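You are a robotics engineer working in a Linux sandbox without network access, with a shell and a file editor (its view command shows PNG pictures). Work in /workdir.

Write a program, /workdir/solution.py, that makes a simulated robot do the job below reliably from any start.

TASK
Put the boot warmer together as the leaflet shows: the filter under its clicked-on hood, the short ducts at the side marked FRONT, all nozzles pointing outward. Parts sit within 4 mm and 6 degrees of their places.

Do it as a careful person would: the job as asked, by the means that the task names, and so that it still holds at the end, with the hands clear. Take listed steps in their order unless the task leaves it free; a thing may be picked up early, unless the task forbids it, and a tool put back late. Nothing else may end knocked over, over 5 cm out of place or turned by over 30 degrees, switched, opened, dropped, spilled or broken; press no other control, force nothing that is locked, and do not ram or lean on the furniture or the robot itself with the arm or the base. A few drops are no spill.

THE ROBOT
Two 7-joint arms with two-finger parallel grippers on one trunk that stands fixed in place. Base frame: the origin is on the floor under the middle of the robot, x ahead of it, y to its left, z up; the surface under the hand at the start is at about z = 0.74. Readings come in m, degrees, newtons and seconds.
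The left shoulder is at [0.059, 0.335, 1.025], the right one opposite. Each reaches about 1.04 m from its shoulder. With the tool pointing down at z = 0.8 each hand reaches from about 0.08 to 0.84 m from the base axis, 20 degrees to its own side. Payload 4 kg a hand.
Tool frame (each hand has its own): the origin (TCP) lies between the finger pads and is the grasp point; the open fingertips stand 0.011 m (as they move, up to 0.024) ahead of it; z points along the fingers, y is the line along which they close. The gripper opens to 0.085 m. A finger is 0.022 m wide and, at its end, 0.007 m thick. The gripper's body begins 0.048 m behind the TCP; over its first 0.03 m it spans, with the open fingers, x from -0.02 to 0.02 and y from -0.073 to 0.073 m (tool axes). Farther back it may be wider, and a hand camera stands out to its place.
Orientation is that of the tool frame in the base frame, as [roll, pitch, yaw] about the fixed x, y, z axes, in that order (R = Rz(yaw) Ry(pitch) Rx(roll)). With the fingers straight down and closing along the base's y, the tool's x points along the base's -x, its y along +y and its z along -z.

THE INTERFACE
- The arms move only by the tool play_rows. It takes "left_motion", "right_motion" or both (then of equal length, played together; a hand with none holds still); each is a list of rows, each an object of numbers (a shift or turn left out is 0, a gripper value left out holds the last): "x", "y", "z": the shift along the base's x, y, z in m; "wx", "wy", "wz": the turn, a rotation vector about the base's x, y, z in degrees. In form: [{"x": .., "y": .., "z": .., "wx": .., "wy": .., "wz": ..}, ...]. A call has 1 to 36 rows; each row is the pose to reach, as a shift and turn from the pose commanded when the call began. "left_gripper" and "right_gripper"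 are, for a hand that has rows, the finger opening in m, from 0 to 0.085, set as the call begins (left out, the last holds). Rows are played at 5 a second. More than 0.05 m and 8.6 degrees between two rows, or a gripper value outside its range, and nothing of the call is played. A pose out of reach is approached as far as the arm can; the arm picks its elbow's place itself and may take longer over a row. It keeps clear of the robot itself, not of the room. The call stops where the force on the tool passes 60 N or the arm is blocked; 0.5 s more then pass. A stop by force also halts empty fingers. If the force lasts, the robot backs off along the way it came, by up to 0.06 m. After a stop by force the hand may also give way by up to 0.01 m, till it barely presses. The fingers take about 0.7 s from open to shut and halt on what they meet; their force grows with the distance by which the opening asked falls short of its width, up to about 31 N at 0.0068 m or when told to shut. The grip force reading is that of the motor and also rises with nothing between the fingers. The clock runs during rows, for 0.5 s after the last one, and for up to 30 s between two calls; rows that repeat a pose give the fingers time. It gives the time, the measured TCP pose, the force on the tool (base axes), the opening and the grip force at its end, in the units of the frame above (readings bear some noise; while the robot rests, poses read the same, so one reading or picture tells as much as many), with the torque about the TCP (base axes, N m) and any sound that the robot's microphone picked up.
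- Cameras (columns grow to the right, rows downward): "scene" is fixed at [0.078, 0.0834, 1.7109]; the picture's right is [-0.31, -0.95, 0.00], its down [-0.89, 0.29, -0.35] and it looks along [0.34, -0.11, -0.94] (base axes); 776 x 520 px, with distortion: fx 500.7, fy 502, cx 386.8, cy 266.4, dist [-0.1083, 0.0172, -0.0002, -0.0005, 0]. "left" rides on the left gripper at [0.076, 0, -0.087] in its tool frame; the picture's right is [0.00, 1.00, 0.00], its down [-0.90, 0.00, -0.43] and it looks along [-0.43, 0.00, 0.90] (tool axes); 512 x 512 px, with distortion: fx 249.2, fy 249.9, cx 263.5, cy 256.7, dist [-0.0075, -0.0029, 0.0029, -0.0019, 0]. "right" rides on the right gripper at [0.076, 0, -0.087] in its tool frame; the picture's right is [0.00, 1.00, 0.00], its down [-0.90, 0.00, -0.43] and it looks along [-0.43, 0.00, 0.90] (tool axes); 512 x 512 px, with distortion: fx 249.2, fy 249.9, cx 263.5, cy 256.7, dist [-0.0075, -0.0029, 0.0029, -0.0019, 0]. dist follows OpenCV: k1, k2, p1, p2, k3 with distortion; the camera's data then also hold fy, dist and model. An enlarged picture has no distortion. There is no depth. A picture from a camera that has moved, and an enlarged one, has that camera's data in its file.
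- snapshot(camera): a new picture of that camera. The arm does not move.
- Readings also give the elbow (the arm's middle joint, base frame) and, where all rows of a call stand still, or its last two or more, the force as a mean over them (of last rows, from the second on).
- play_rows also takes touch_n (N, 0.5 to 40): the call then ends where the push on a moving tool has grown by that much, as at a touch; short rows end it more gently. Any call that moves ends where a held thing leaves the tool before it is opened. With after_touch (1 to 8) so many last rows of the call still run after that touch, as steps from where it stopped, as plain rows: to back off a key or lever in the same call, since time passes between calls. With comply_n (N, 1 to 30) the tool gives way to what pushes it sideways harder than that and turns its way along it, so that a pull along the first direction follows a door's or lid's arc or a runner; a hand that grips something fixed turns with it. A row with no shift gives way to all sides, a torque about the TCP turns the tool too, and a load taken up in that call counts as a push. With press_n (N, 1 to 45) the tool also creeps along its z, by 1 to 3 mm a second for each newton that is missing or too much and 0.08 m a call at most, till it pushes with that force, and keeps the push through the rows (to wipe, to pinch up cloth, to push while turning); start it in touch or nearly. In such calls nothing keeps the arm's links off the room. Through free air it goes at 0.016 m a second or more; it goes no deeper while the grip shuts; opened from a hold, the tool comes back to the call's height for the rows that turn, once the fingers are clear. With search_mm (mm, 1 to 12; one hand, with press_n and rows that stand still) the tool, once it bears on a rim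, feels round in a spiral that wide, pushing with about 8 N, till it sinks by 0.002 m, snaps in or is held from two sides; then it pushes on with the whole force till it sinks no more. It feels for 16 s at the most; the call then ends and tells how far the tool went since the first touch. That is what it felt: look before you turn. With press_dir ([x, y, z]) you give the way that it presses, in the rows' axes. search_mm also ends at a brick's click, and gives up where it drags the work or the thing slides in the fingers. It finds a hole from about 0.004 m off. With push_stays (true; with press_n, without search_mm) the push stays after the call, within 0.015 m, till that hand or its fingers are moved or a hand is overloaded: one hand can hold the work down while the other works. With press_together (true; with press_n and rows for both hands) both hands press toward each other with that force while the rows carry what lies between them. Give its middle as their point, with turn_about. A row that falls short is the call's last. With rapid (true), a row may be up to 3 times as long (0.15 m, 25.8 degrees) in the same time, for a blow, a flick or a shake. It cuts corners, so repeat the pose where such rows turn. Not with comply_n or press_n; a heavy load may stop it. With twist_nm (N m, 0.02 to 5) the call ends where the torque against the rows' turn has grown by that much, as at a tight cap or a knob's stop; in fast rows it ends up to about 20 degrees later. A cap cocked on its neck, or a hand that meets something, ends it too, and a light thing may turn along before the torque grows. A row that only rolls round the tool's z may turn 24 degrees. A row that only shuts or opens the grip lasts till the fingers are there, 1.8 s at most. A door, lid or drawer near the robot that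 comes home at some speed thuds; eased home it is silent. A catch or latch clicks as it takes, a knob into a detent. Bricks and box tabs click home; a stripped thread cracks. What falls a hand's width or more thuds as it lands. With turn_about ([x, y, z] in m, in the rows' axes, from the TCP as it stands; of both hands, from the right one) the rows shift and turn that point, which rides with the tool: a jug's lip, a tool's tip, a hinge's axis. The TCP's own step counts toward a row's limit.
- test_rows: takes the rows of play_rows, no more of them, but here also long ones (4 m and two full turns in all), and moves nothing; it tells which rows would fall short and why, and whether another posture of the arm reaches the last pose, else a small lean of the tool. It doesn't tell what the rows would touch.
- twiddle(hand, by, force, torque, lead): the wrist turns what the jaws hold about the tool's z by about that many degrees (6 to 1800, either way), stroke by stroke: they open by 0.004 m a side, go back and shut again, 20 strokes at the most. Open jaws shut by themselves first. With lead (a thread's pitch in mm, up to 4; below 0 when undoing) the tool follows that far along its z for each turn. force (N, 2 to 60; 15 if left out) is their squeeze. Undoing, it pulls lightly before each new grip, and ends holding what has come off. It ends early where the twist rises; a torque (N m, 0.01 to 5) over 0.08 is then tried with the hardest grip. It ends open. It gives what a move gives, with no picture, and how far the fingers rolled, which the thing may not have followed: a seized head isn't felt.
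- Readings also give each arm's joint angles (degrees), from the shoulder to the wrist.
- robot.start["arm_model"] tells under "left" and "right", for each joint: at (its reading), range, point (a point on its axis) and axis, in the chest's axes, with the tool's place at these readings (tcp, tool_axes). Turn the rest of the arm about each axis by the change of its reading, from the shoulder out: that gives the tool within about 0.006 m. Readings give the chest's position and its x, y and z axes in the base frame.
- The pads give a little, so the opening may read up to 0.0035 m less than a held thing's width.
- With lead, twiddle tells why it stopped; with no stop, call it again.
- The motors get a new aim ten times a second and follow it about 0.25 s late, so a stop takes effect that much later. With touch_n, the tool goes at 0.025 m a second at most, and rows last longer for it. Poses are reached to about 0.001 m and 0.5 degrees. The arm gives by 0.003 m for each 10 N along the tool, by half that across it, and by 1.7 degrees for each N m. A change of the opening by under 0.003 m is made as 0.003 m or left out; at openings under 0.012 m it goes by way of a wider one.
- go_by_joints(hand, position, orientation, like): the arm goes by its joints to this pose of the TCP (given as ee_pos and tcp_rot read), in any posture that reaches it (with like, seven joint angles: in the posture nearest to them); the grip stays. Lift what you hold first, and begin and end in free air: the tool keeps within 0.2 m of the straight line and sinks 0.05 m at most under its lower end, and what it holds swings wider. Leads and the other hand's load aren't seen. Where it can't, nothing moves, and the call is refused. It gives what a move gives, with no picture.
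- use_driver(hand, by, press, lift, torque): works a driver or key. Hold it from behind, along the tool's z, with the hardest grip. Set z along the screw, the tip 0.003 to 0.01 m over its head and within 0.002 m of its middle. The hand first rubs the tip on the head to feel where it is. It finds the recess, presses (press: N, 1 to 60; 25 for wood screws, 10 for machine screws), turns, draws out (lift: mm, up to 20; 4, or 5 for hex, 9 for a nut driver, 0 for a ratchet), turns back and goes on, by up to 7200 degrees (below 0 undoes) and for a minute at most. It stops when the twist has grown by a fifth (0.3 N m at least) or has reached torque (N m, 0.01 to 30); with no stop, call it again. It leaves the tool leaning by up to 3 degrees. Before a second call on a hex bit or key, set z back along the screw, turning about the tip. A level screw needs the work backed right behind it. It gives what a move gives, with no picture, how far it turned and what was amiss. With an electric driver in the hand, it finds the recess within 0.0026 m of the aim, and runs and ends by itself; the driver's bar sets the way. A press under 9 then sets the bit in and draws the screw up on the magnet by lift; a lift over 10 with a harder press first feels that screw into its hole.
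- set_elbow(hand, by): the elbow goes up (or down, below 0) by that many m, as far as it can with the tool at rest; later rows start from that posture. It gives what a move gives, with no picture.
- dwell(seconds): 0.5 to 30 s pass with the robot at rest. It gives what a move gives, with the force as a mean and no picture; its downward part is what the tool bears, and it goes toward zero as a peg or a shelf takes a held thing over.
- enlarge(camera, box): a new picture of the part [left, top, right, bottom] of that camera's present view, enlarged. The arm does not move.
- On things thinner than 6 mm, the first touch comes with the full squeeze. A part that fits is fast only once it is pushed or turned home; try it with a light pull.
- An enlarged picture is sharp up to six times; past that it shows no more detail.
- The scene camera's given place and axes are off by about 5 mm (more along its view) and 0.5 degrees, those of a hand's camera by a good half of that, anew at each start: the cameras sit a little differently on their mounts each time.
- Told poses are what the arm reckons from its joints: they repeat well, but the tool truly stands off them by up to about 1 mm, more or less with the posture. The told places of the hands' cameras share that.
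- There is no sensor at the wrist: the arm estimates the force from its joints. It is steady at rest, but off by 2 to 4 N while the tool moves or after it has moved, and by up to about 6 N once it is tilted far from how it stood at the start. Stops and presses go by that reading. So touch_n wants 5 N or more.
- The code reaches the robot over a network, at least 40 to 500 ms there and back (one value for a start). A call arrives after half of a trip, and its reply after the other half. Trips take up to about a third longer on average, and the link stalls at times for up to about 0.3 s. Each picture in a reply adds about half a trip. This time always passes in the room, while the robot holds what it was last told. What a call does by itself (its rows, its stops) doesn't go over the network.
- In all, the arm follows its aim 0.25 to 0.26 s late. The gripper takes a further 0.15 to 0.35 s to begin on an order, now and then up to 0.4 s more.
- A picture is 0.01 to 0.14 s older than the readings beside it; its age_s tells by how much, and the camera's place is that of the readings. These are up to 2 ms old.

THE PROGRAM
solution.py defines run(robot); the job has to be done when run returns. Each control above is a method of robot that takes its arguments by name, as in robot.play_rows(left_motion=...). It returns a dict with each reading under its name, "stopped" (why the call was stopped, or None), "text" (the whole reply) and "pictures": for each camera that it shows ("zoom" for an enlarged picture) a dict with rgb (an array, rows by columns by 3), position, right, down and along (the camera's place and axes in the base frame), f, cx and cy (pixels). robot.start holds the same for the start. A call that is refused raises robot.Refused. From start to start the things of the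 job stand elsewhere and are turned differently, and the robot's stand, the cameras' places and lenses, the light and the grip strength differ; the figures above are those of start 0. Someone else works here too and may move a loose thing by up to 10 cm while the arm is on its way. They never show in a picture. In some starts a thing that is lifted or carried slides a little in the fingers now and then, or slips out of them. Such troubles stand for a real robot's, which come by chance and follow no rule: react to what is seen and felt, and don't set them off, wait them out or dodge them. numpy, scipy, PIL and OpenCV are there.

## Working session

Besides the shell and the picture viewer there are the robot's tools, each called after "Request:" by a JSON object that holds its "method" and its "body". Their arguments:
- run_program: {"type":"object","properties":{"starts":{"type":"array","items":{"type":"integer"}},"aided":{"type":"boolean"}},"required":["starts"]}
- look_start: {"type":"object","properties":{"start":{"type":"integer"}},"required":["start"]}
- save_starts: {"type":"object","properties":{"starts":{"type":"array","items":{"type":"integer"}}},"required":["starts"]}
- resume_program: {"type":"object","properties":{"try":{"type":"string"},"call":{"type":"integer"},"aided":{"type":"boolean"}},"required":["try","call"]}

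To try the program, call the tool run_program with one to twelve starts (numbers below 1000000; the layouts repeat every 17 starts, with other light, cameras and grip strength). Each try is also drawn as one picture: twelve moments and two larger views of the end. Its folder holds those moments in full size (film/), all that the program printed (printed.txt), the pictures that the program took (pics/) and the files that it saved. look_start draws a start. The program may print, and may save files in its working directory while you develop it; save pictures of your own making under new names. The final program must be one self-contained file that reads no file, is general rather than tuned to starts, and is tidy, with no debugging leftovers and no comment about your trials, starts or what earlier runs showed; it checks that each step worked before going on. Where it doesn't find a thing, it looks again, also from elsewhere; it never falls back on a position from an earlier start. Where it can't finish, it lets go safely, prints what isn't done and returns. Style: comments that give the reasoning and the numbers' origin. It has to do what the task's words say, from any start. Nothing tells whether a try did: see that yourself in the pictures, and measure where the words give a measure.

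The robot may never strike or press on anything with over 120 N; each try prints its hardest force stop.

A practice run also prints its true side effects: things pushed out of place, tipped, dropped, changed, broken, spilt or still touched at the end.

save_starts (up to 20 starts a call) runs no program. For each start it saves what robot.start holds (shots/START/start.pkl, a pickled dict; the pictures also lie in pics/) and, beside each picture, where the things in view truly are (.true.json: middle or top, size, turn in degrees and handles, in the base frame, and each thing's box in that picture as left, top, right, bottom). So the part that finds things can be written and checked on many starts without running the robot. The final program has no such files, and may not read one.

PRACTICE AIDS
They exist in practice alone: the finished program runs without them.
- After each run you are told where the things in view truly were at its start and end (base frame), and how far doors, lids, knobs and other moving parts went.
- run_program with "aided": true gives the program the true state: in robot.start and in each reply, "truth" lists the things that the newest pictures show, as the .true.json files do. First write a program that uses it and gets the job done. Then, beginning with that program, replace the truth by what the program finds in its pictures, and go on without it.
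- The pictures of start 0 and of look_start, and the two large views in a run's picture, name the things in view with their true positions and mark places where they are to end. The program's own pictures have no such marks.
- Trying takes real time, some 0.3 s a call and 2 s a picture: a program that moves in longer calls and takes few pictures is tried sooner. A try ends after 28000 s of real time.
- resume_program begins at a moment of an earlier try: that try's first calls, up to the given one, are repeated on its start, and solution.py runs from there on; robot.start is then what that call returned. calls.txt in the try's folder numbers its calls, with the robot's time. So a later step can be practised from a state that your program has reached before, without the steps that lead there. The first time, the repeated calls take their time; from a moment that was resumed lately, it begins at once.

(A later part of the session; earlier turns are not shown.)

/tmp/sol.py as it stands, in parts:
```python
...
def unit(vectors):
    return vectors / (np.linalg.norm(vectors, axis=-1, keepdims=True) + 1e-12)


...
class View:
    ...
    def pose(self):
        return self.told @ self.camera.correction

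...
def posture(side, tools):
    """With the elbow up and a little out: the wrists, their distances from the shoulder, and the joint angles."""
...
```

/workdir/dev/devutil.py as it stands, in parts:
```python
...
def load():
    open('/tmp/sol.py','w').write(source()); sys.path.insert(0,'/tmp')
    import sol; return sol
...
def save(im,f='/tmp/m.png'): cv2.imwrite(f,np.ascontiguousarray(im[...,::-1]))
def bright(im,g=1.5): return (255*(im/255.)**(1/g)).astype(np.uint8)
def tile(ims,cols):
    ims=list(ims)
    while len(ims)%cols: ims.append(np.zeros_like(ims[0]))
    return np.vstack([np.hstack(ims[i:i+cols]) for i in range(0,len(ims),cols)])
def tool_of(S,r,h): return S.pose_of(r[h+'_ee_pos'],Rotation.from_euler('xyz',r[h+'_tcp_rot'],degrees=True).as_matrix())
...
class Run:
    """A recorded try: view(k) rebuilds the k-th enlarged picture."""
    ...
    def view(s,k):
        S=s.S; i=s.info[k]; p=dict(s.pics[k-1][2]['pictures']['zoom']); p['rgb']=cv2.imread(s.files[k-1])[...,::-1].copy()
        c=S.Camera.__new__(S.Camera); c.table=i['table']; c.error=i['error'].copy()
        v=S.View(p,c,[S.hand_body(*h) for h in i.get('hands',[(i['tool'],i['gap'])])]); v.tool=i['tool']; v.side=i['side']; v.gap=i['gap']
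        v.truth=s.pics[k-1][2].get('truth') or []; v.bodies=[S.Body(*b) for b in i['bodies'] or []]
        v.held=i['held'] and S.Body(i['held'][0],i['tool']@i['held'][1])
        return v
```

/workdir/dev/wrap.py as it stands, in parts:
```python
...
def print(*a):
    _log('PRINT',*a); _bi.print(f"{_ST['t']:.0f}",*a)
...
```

View /tmp/m.png

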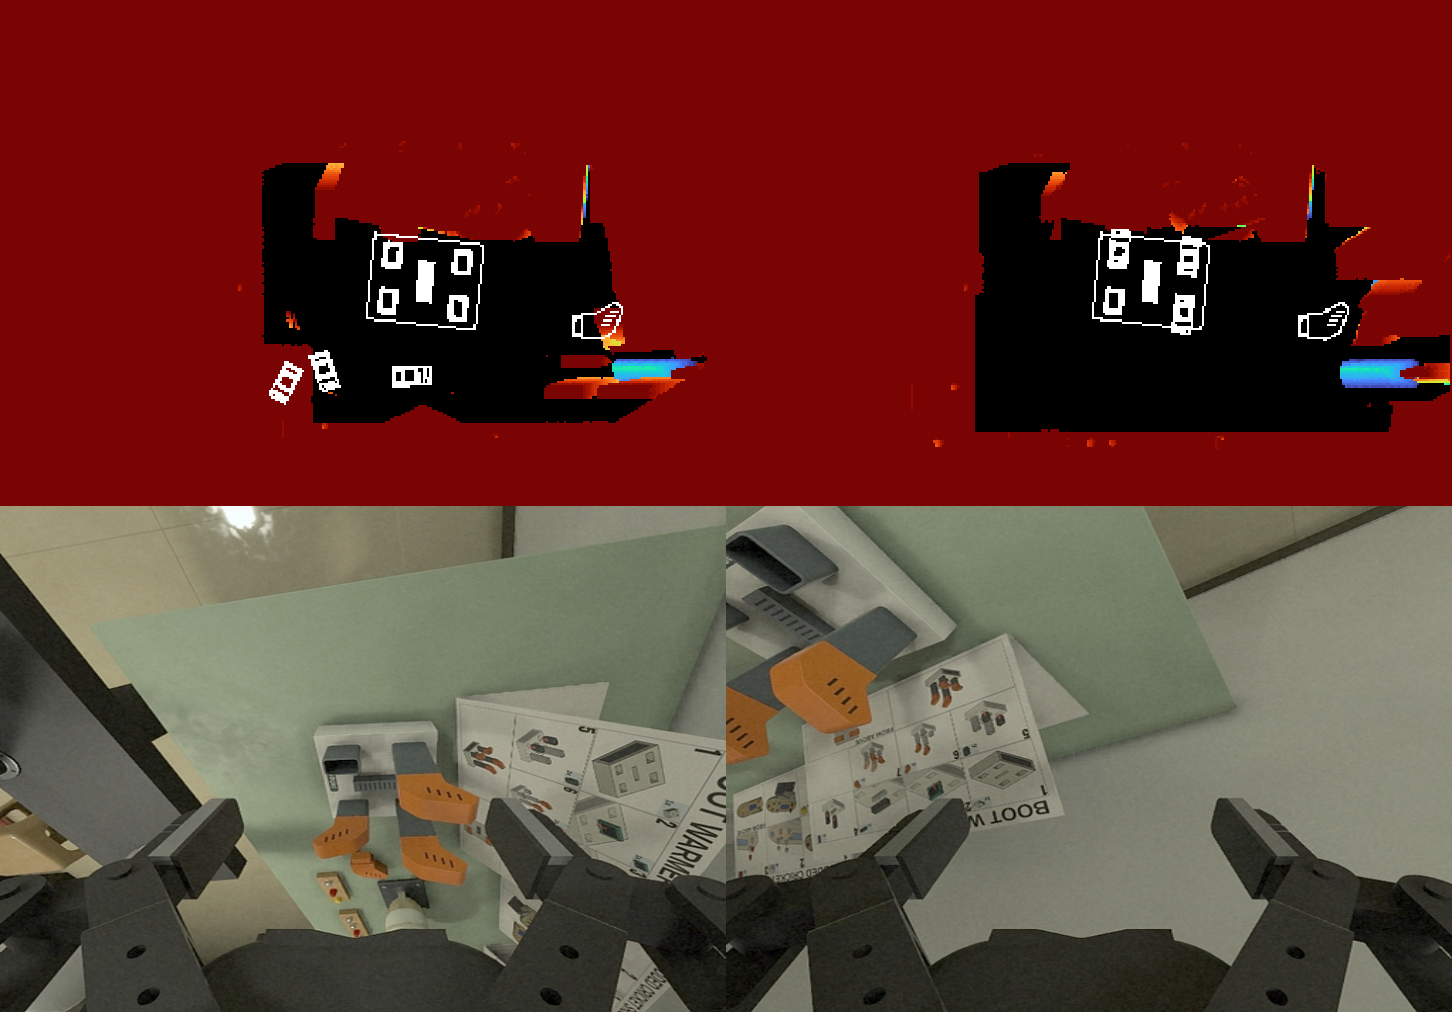

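View /workdir/runs/013_start25/film.png

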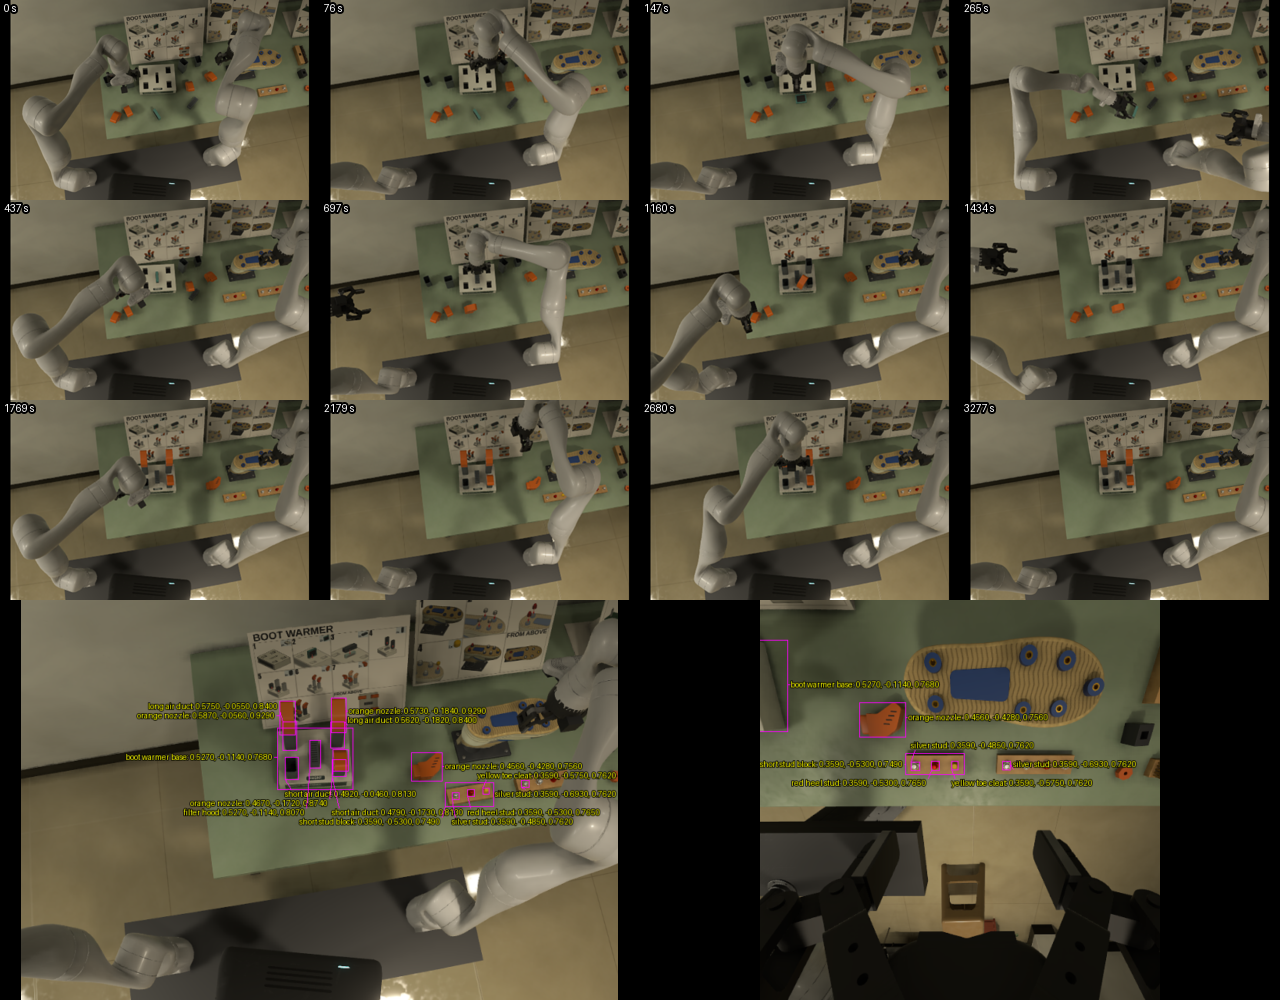

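```bash
cd /workdir/dev && export OMP_NUM_THREADS=1 && python3 - <<'E'
import pickle,numpy as np,glob
from devutil import *
# any jumps of things that were not held
for d in sorted(glob.glob('/workdir/runs/01[1-3]_*')):
    rec=pickle.load(open(d+'/rec.pkl','rb'))['rec']; last={}
    for i,(name,k,r) in enumerate(rec):
        for t in (r or {}).get('truth') or []:
            if t['name'] in('filter hood','boot warmer base','charcoal filter'):
                o=last.get(t['name']); c=np.array(t['centre'])
                if o and np.linalg.norm(c-o[0])>.006 and abs(c[2]-o[0][2])<.002 and c[2]<.77: print(d[-11:],t['name'],o,'->',c,t['yaw'],r['t'],i+1,r['left_ee_pos'],r['right_ee_pos'])
                last[t['name']]=(c,t['yaw'],r['t'],i+1)
S=load(); R=Run(S,'013_start25')
vs=[R.view(k) for k in range(200,207)]
save(tile([cv2.resize(bright(v.rgb),(400,400)) for v in vs],4))
E
```

```text
Traceback (most recent call last):
  File "<stdin>", line 11, in <module>
KeyError: 't'
```

View /tmp/m.png

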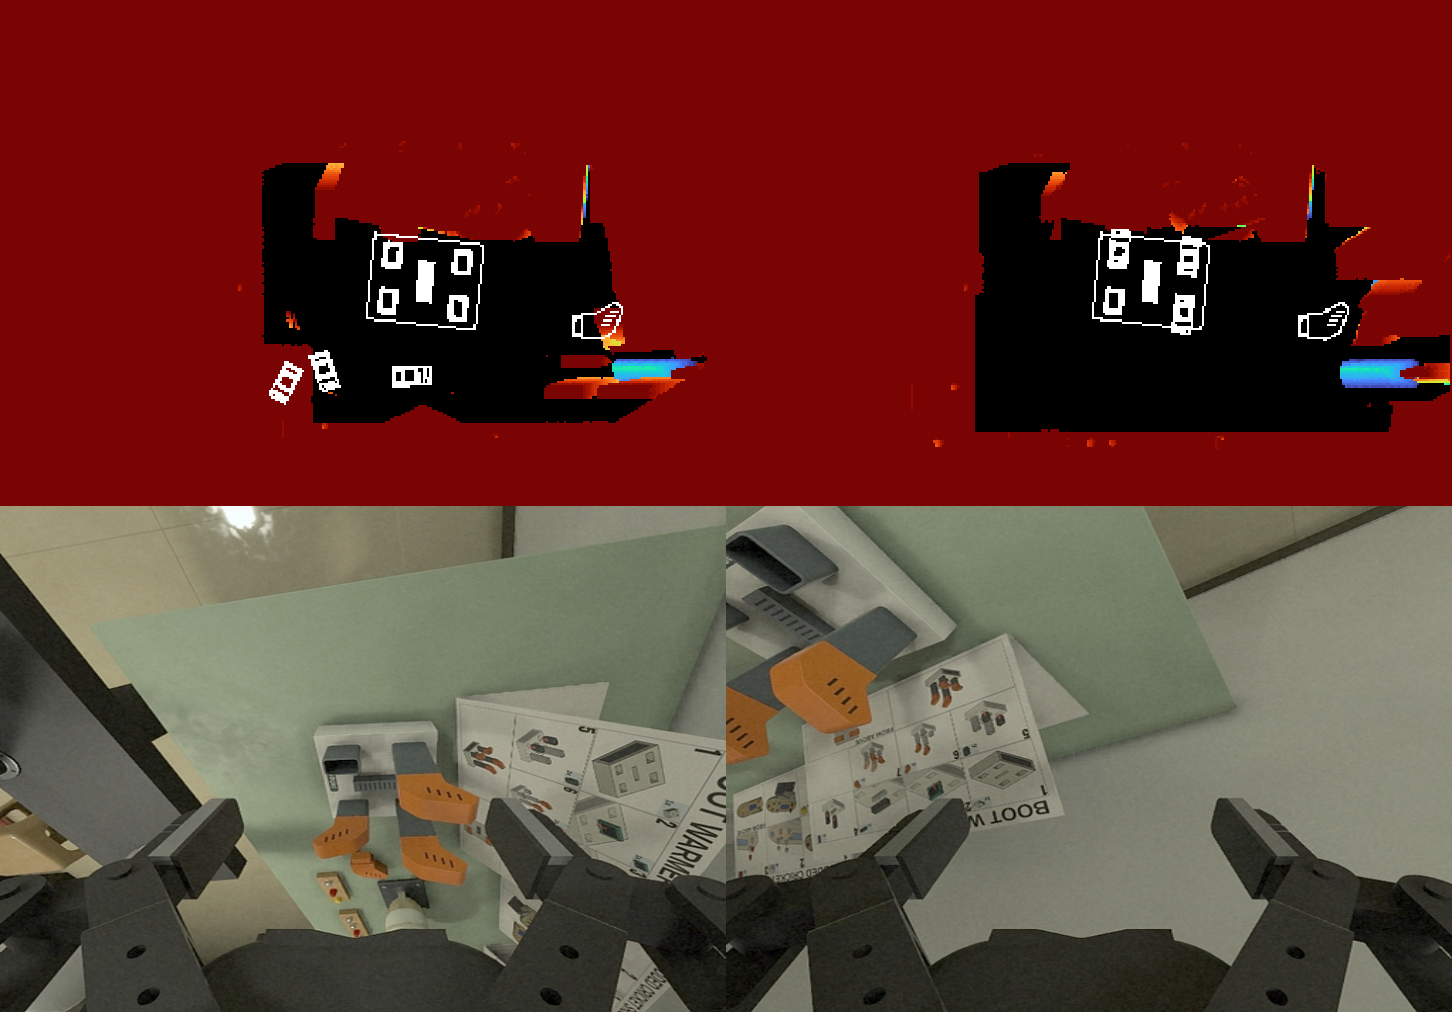

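```bash
cd /workdir/dev && export OMP_NUM_THREADS=1 && cat > t24.py <<'E'
import pickle,numpy as np,glob
from devutil import *
for d in sorted(glob.glob(sys.argv[1])):
    rec=pickle.load(open(d+'/rec.pkl','rb'))['rec']; last={}; now={}
    for i,(name,k,r) in enumerate(rec):
        now.update(r or {})
        for t in (r or {}).get('truth') or []:
            if t['name'] in('filter hood','boot warmer base','charcoal filter'):
                o=last.get(t['name']); c=np.array(t['centre'])
                if o and np.linalg.norm(c-o[0])>.006 and abs(c[2]-o[0][2])<.002 and c[2]<.77: print(d[-11:],t['name'],o,'->',c,t['yaw'],now.get('t'),i+1,now.get('left_ee_pos'),now.get('right_ee_pos'))
                last[t['name']]=(c,t['yaw'],now.get('t'),i+1)
E
python3 t24.py '/workdir/runs/01[1-3]_*'; python3 - <<'E'
from devutil import *
S=load(); R=Run(S,'013_start25')
vs=[R.view(k) for k in (200,202,204,205)]
save(tile([cv2.resize(bright(v.rgb),(512,512)) for v in vs],2))
E
```

```text
013_start25 filter hood (array([ 0.363, -0.286,  0.75 ]), 41.0, 384.0, 160) -> [ 0.411 -0.304  0.75 ] 42.0 386.6 161 [0.266, 0.336, 1.0898] [0.3623, -0.2863, 0.7891]
```

View /tmp/m.png

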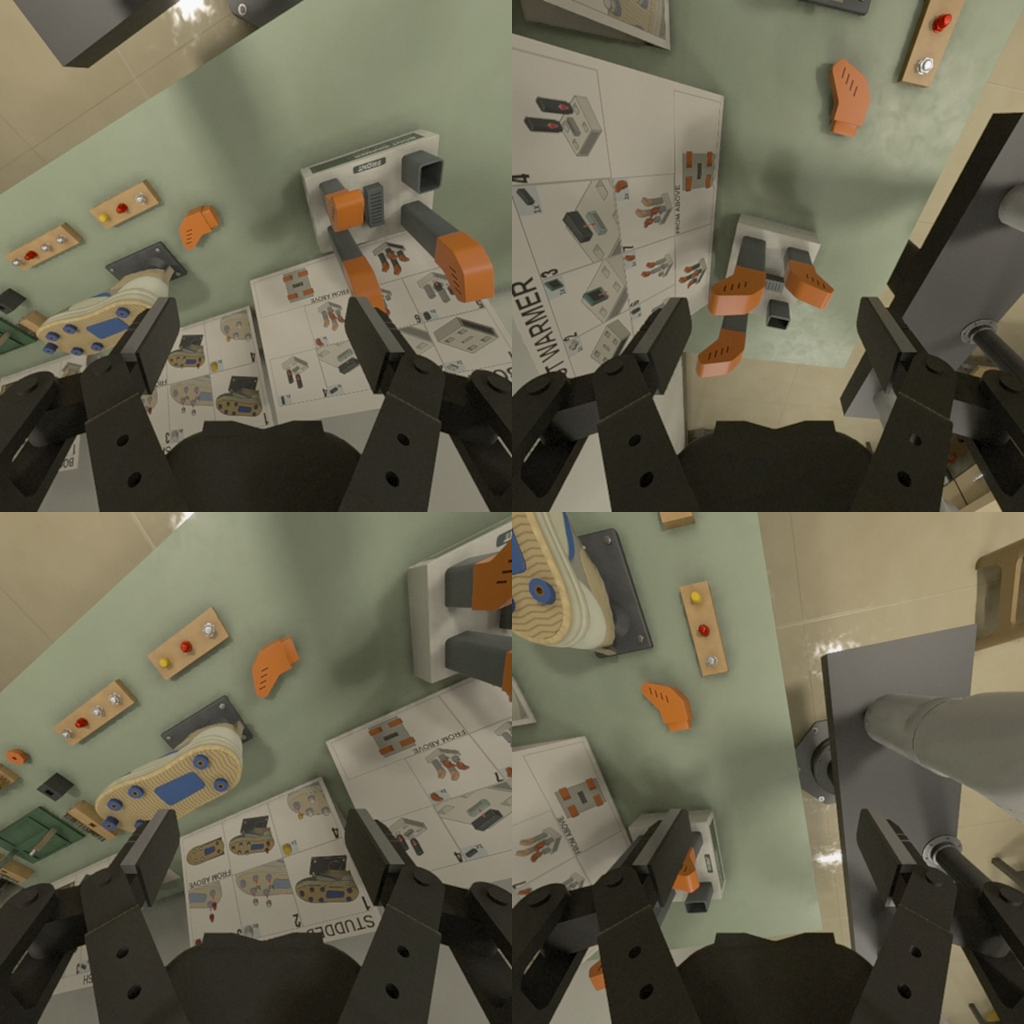

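```bash
cd /workdir/dev && export OMP_NUM_THREADS=1 && python3 - <<'E'
from devutil import *
S=load(); R=Run(S,'013_start25')
A=np.zeros((3,3)); b=np.zeros(3)
for k,uv in ((204,(203,250)),(205,(30,79))):
    v=R.view(k); uv=np.array(uv)*v.rgb.shape[0]/512; d=S.unit(v.pose[:3,:3]@np.r_[(uv-v.middle)/v.focal,1]); P=np.eye(3)-np.outer(d,d); A+=P; b+=P@v.pose[:3,3]
print(np.linalg.solve(A,b), v.rgb.shape)
E
```

```text
[ 0.48577515 -0.5622514   0.90276249] (512, 512, 3)
```

```bash
cd /workdir/dev && export OMP_NUM_THREADS=1 && python3 - <<'E'
from devutil import *
S=load(); out=[]
for d in sorted(glob.glob('/workdir/runs/01[1-3]_*')):
    rec=pickle.load(open(d+'/rec.pkl','rb'))['rec']
    for name,k,r in rec:
        if r and name in('play_rows','go_by_joints'):
            h=k.get('hand') or ('left' if 'left_motion' in k else 'right'); t=tool_of(S,r,h); w,l,j=S.posture(h,t); J=r[h+'_joint angles']
            if max(J[5],j[5])>107: out.append((round(J[5]),round(j[5]),round(l,2),round(J[2]),round(j[2]),round(t[2,3],2)))
import collections
print(sorted(collections.Counter((a,b,z) for a,b,l,c,d,z in out).items()))
E
```

```text
Traceback (most recent call last):
  File "<stdin>", line 8, in <module>
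TypeError: type numpy.ndarray doesn't define __round__ method
```

```bash
cd /workdir/dev && export OMP_NUM_THREADS=1 && python3 - <<'E'
from devutil import *
S=load(); out=[]
for d in sorted(glob.glob('/workdir/runs/01[1-3]_*')):
    rec=pickle.load(open(d+'/rec.pkl','rb'))['rec']
    for name,k,r in rec:
        if r and name in('play_rows','go_by_joints'):
            h=k.get('hand') or ('left' if 'left_motion' in k else 'right'); t=tool_of(S,r,h); w,l,j=S.posture(h,t); J=r[h+'_joint angles']
            if max(J[5],j[5])>107: out.append((round(J[5]),int(round(j[5])),round(float(t[2,3]),2)))
print(sorted(set(out)))
E
```

```text
[(106, 107, 1.11), (107, 96, 1.11), (107, 99, 1.11), (107, 107, 1.08), (107, 108, 1.11), (108, 92, 1.11), (108, 103, 1.11), (108, 108, 1.11), (108, 109, 1.08), (108, 109, 1.11), (108, 110, 1.11), (109, 109, 1.09), (109, 109, 1.11), (109, 110, 1.11), (109, 111, 1.11), (110, 107, 1.11), (110, 110, 1.11), (110, 111, 1.11), (110, 112, 1.11), (111, 106, 1.11), (111, 111, 1.11), (111, 112, 1.11), (112, 102, 1.11), (112, 104, 1.11), (112, 108, 1.11), (112, 109, 1.11), (112, 111, 1.11), (112, 112, 1.11), (113, 107, 0.99), (113, 110, 1.11), (113, 111, 1.11), (114, 110, 1.11), (114, 111, 1.11), (115, 111, 1.11), (115, 112, 1.11), (116, 115, 0.91), (117, 118, 0.81), (117, 118, 0.82), (117, 118, 0.85), (117, 118, 0.91), (117, 119, 0.84), (117, 119, 0.96), (117, 119, 0.97), (117, 119, 0.98), (118, 119, 0.86), (118, 119, 0.87), (118, 119, 0.88), (118, 119, 0.89), (118, 119, 0.9), (118, 119, 0.91), (118, 119, 0.94), (118, 119, 0.95), (118, 119, 0.96), (118, 119, 0.97)]
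```

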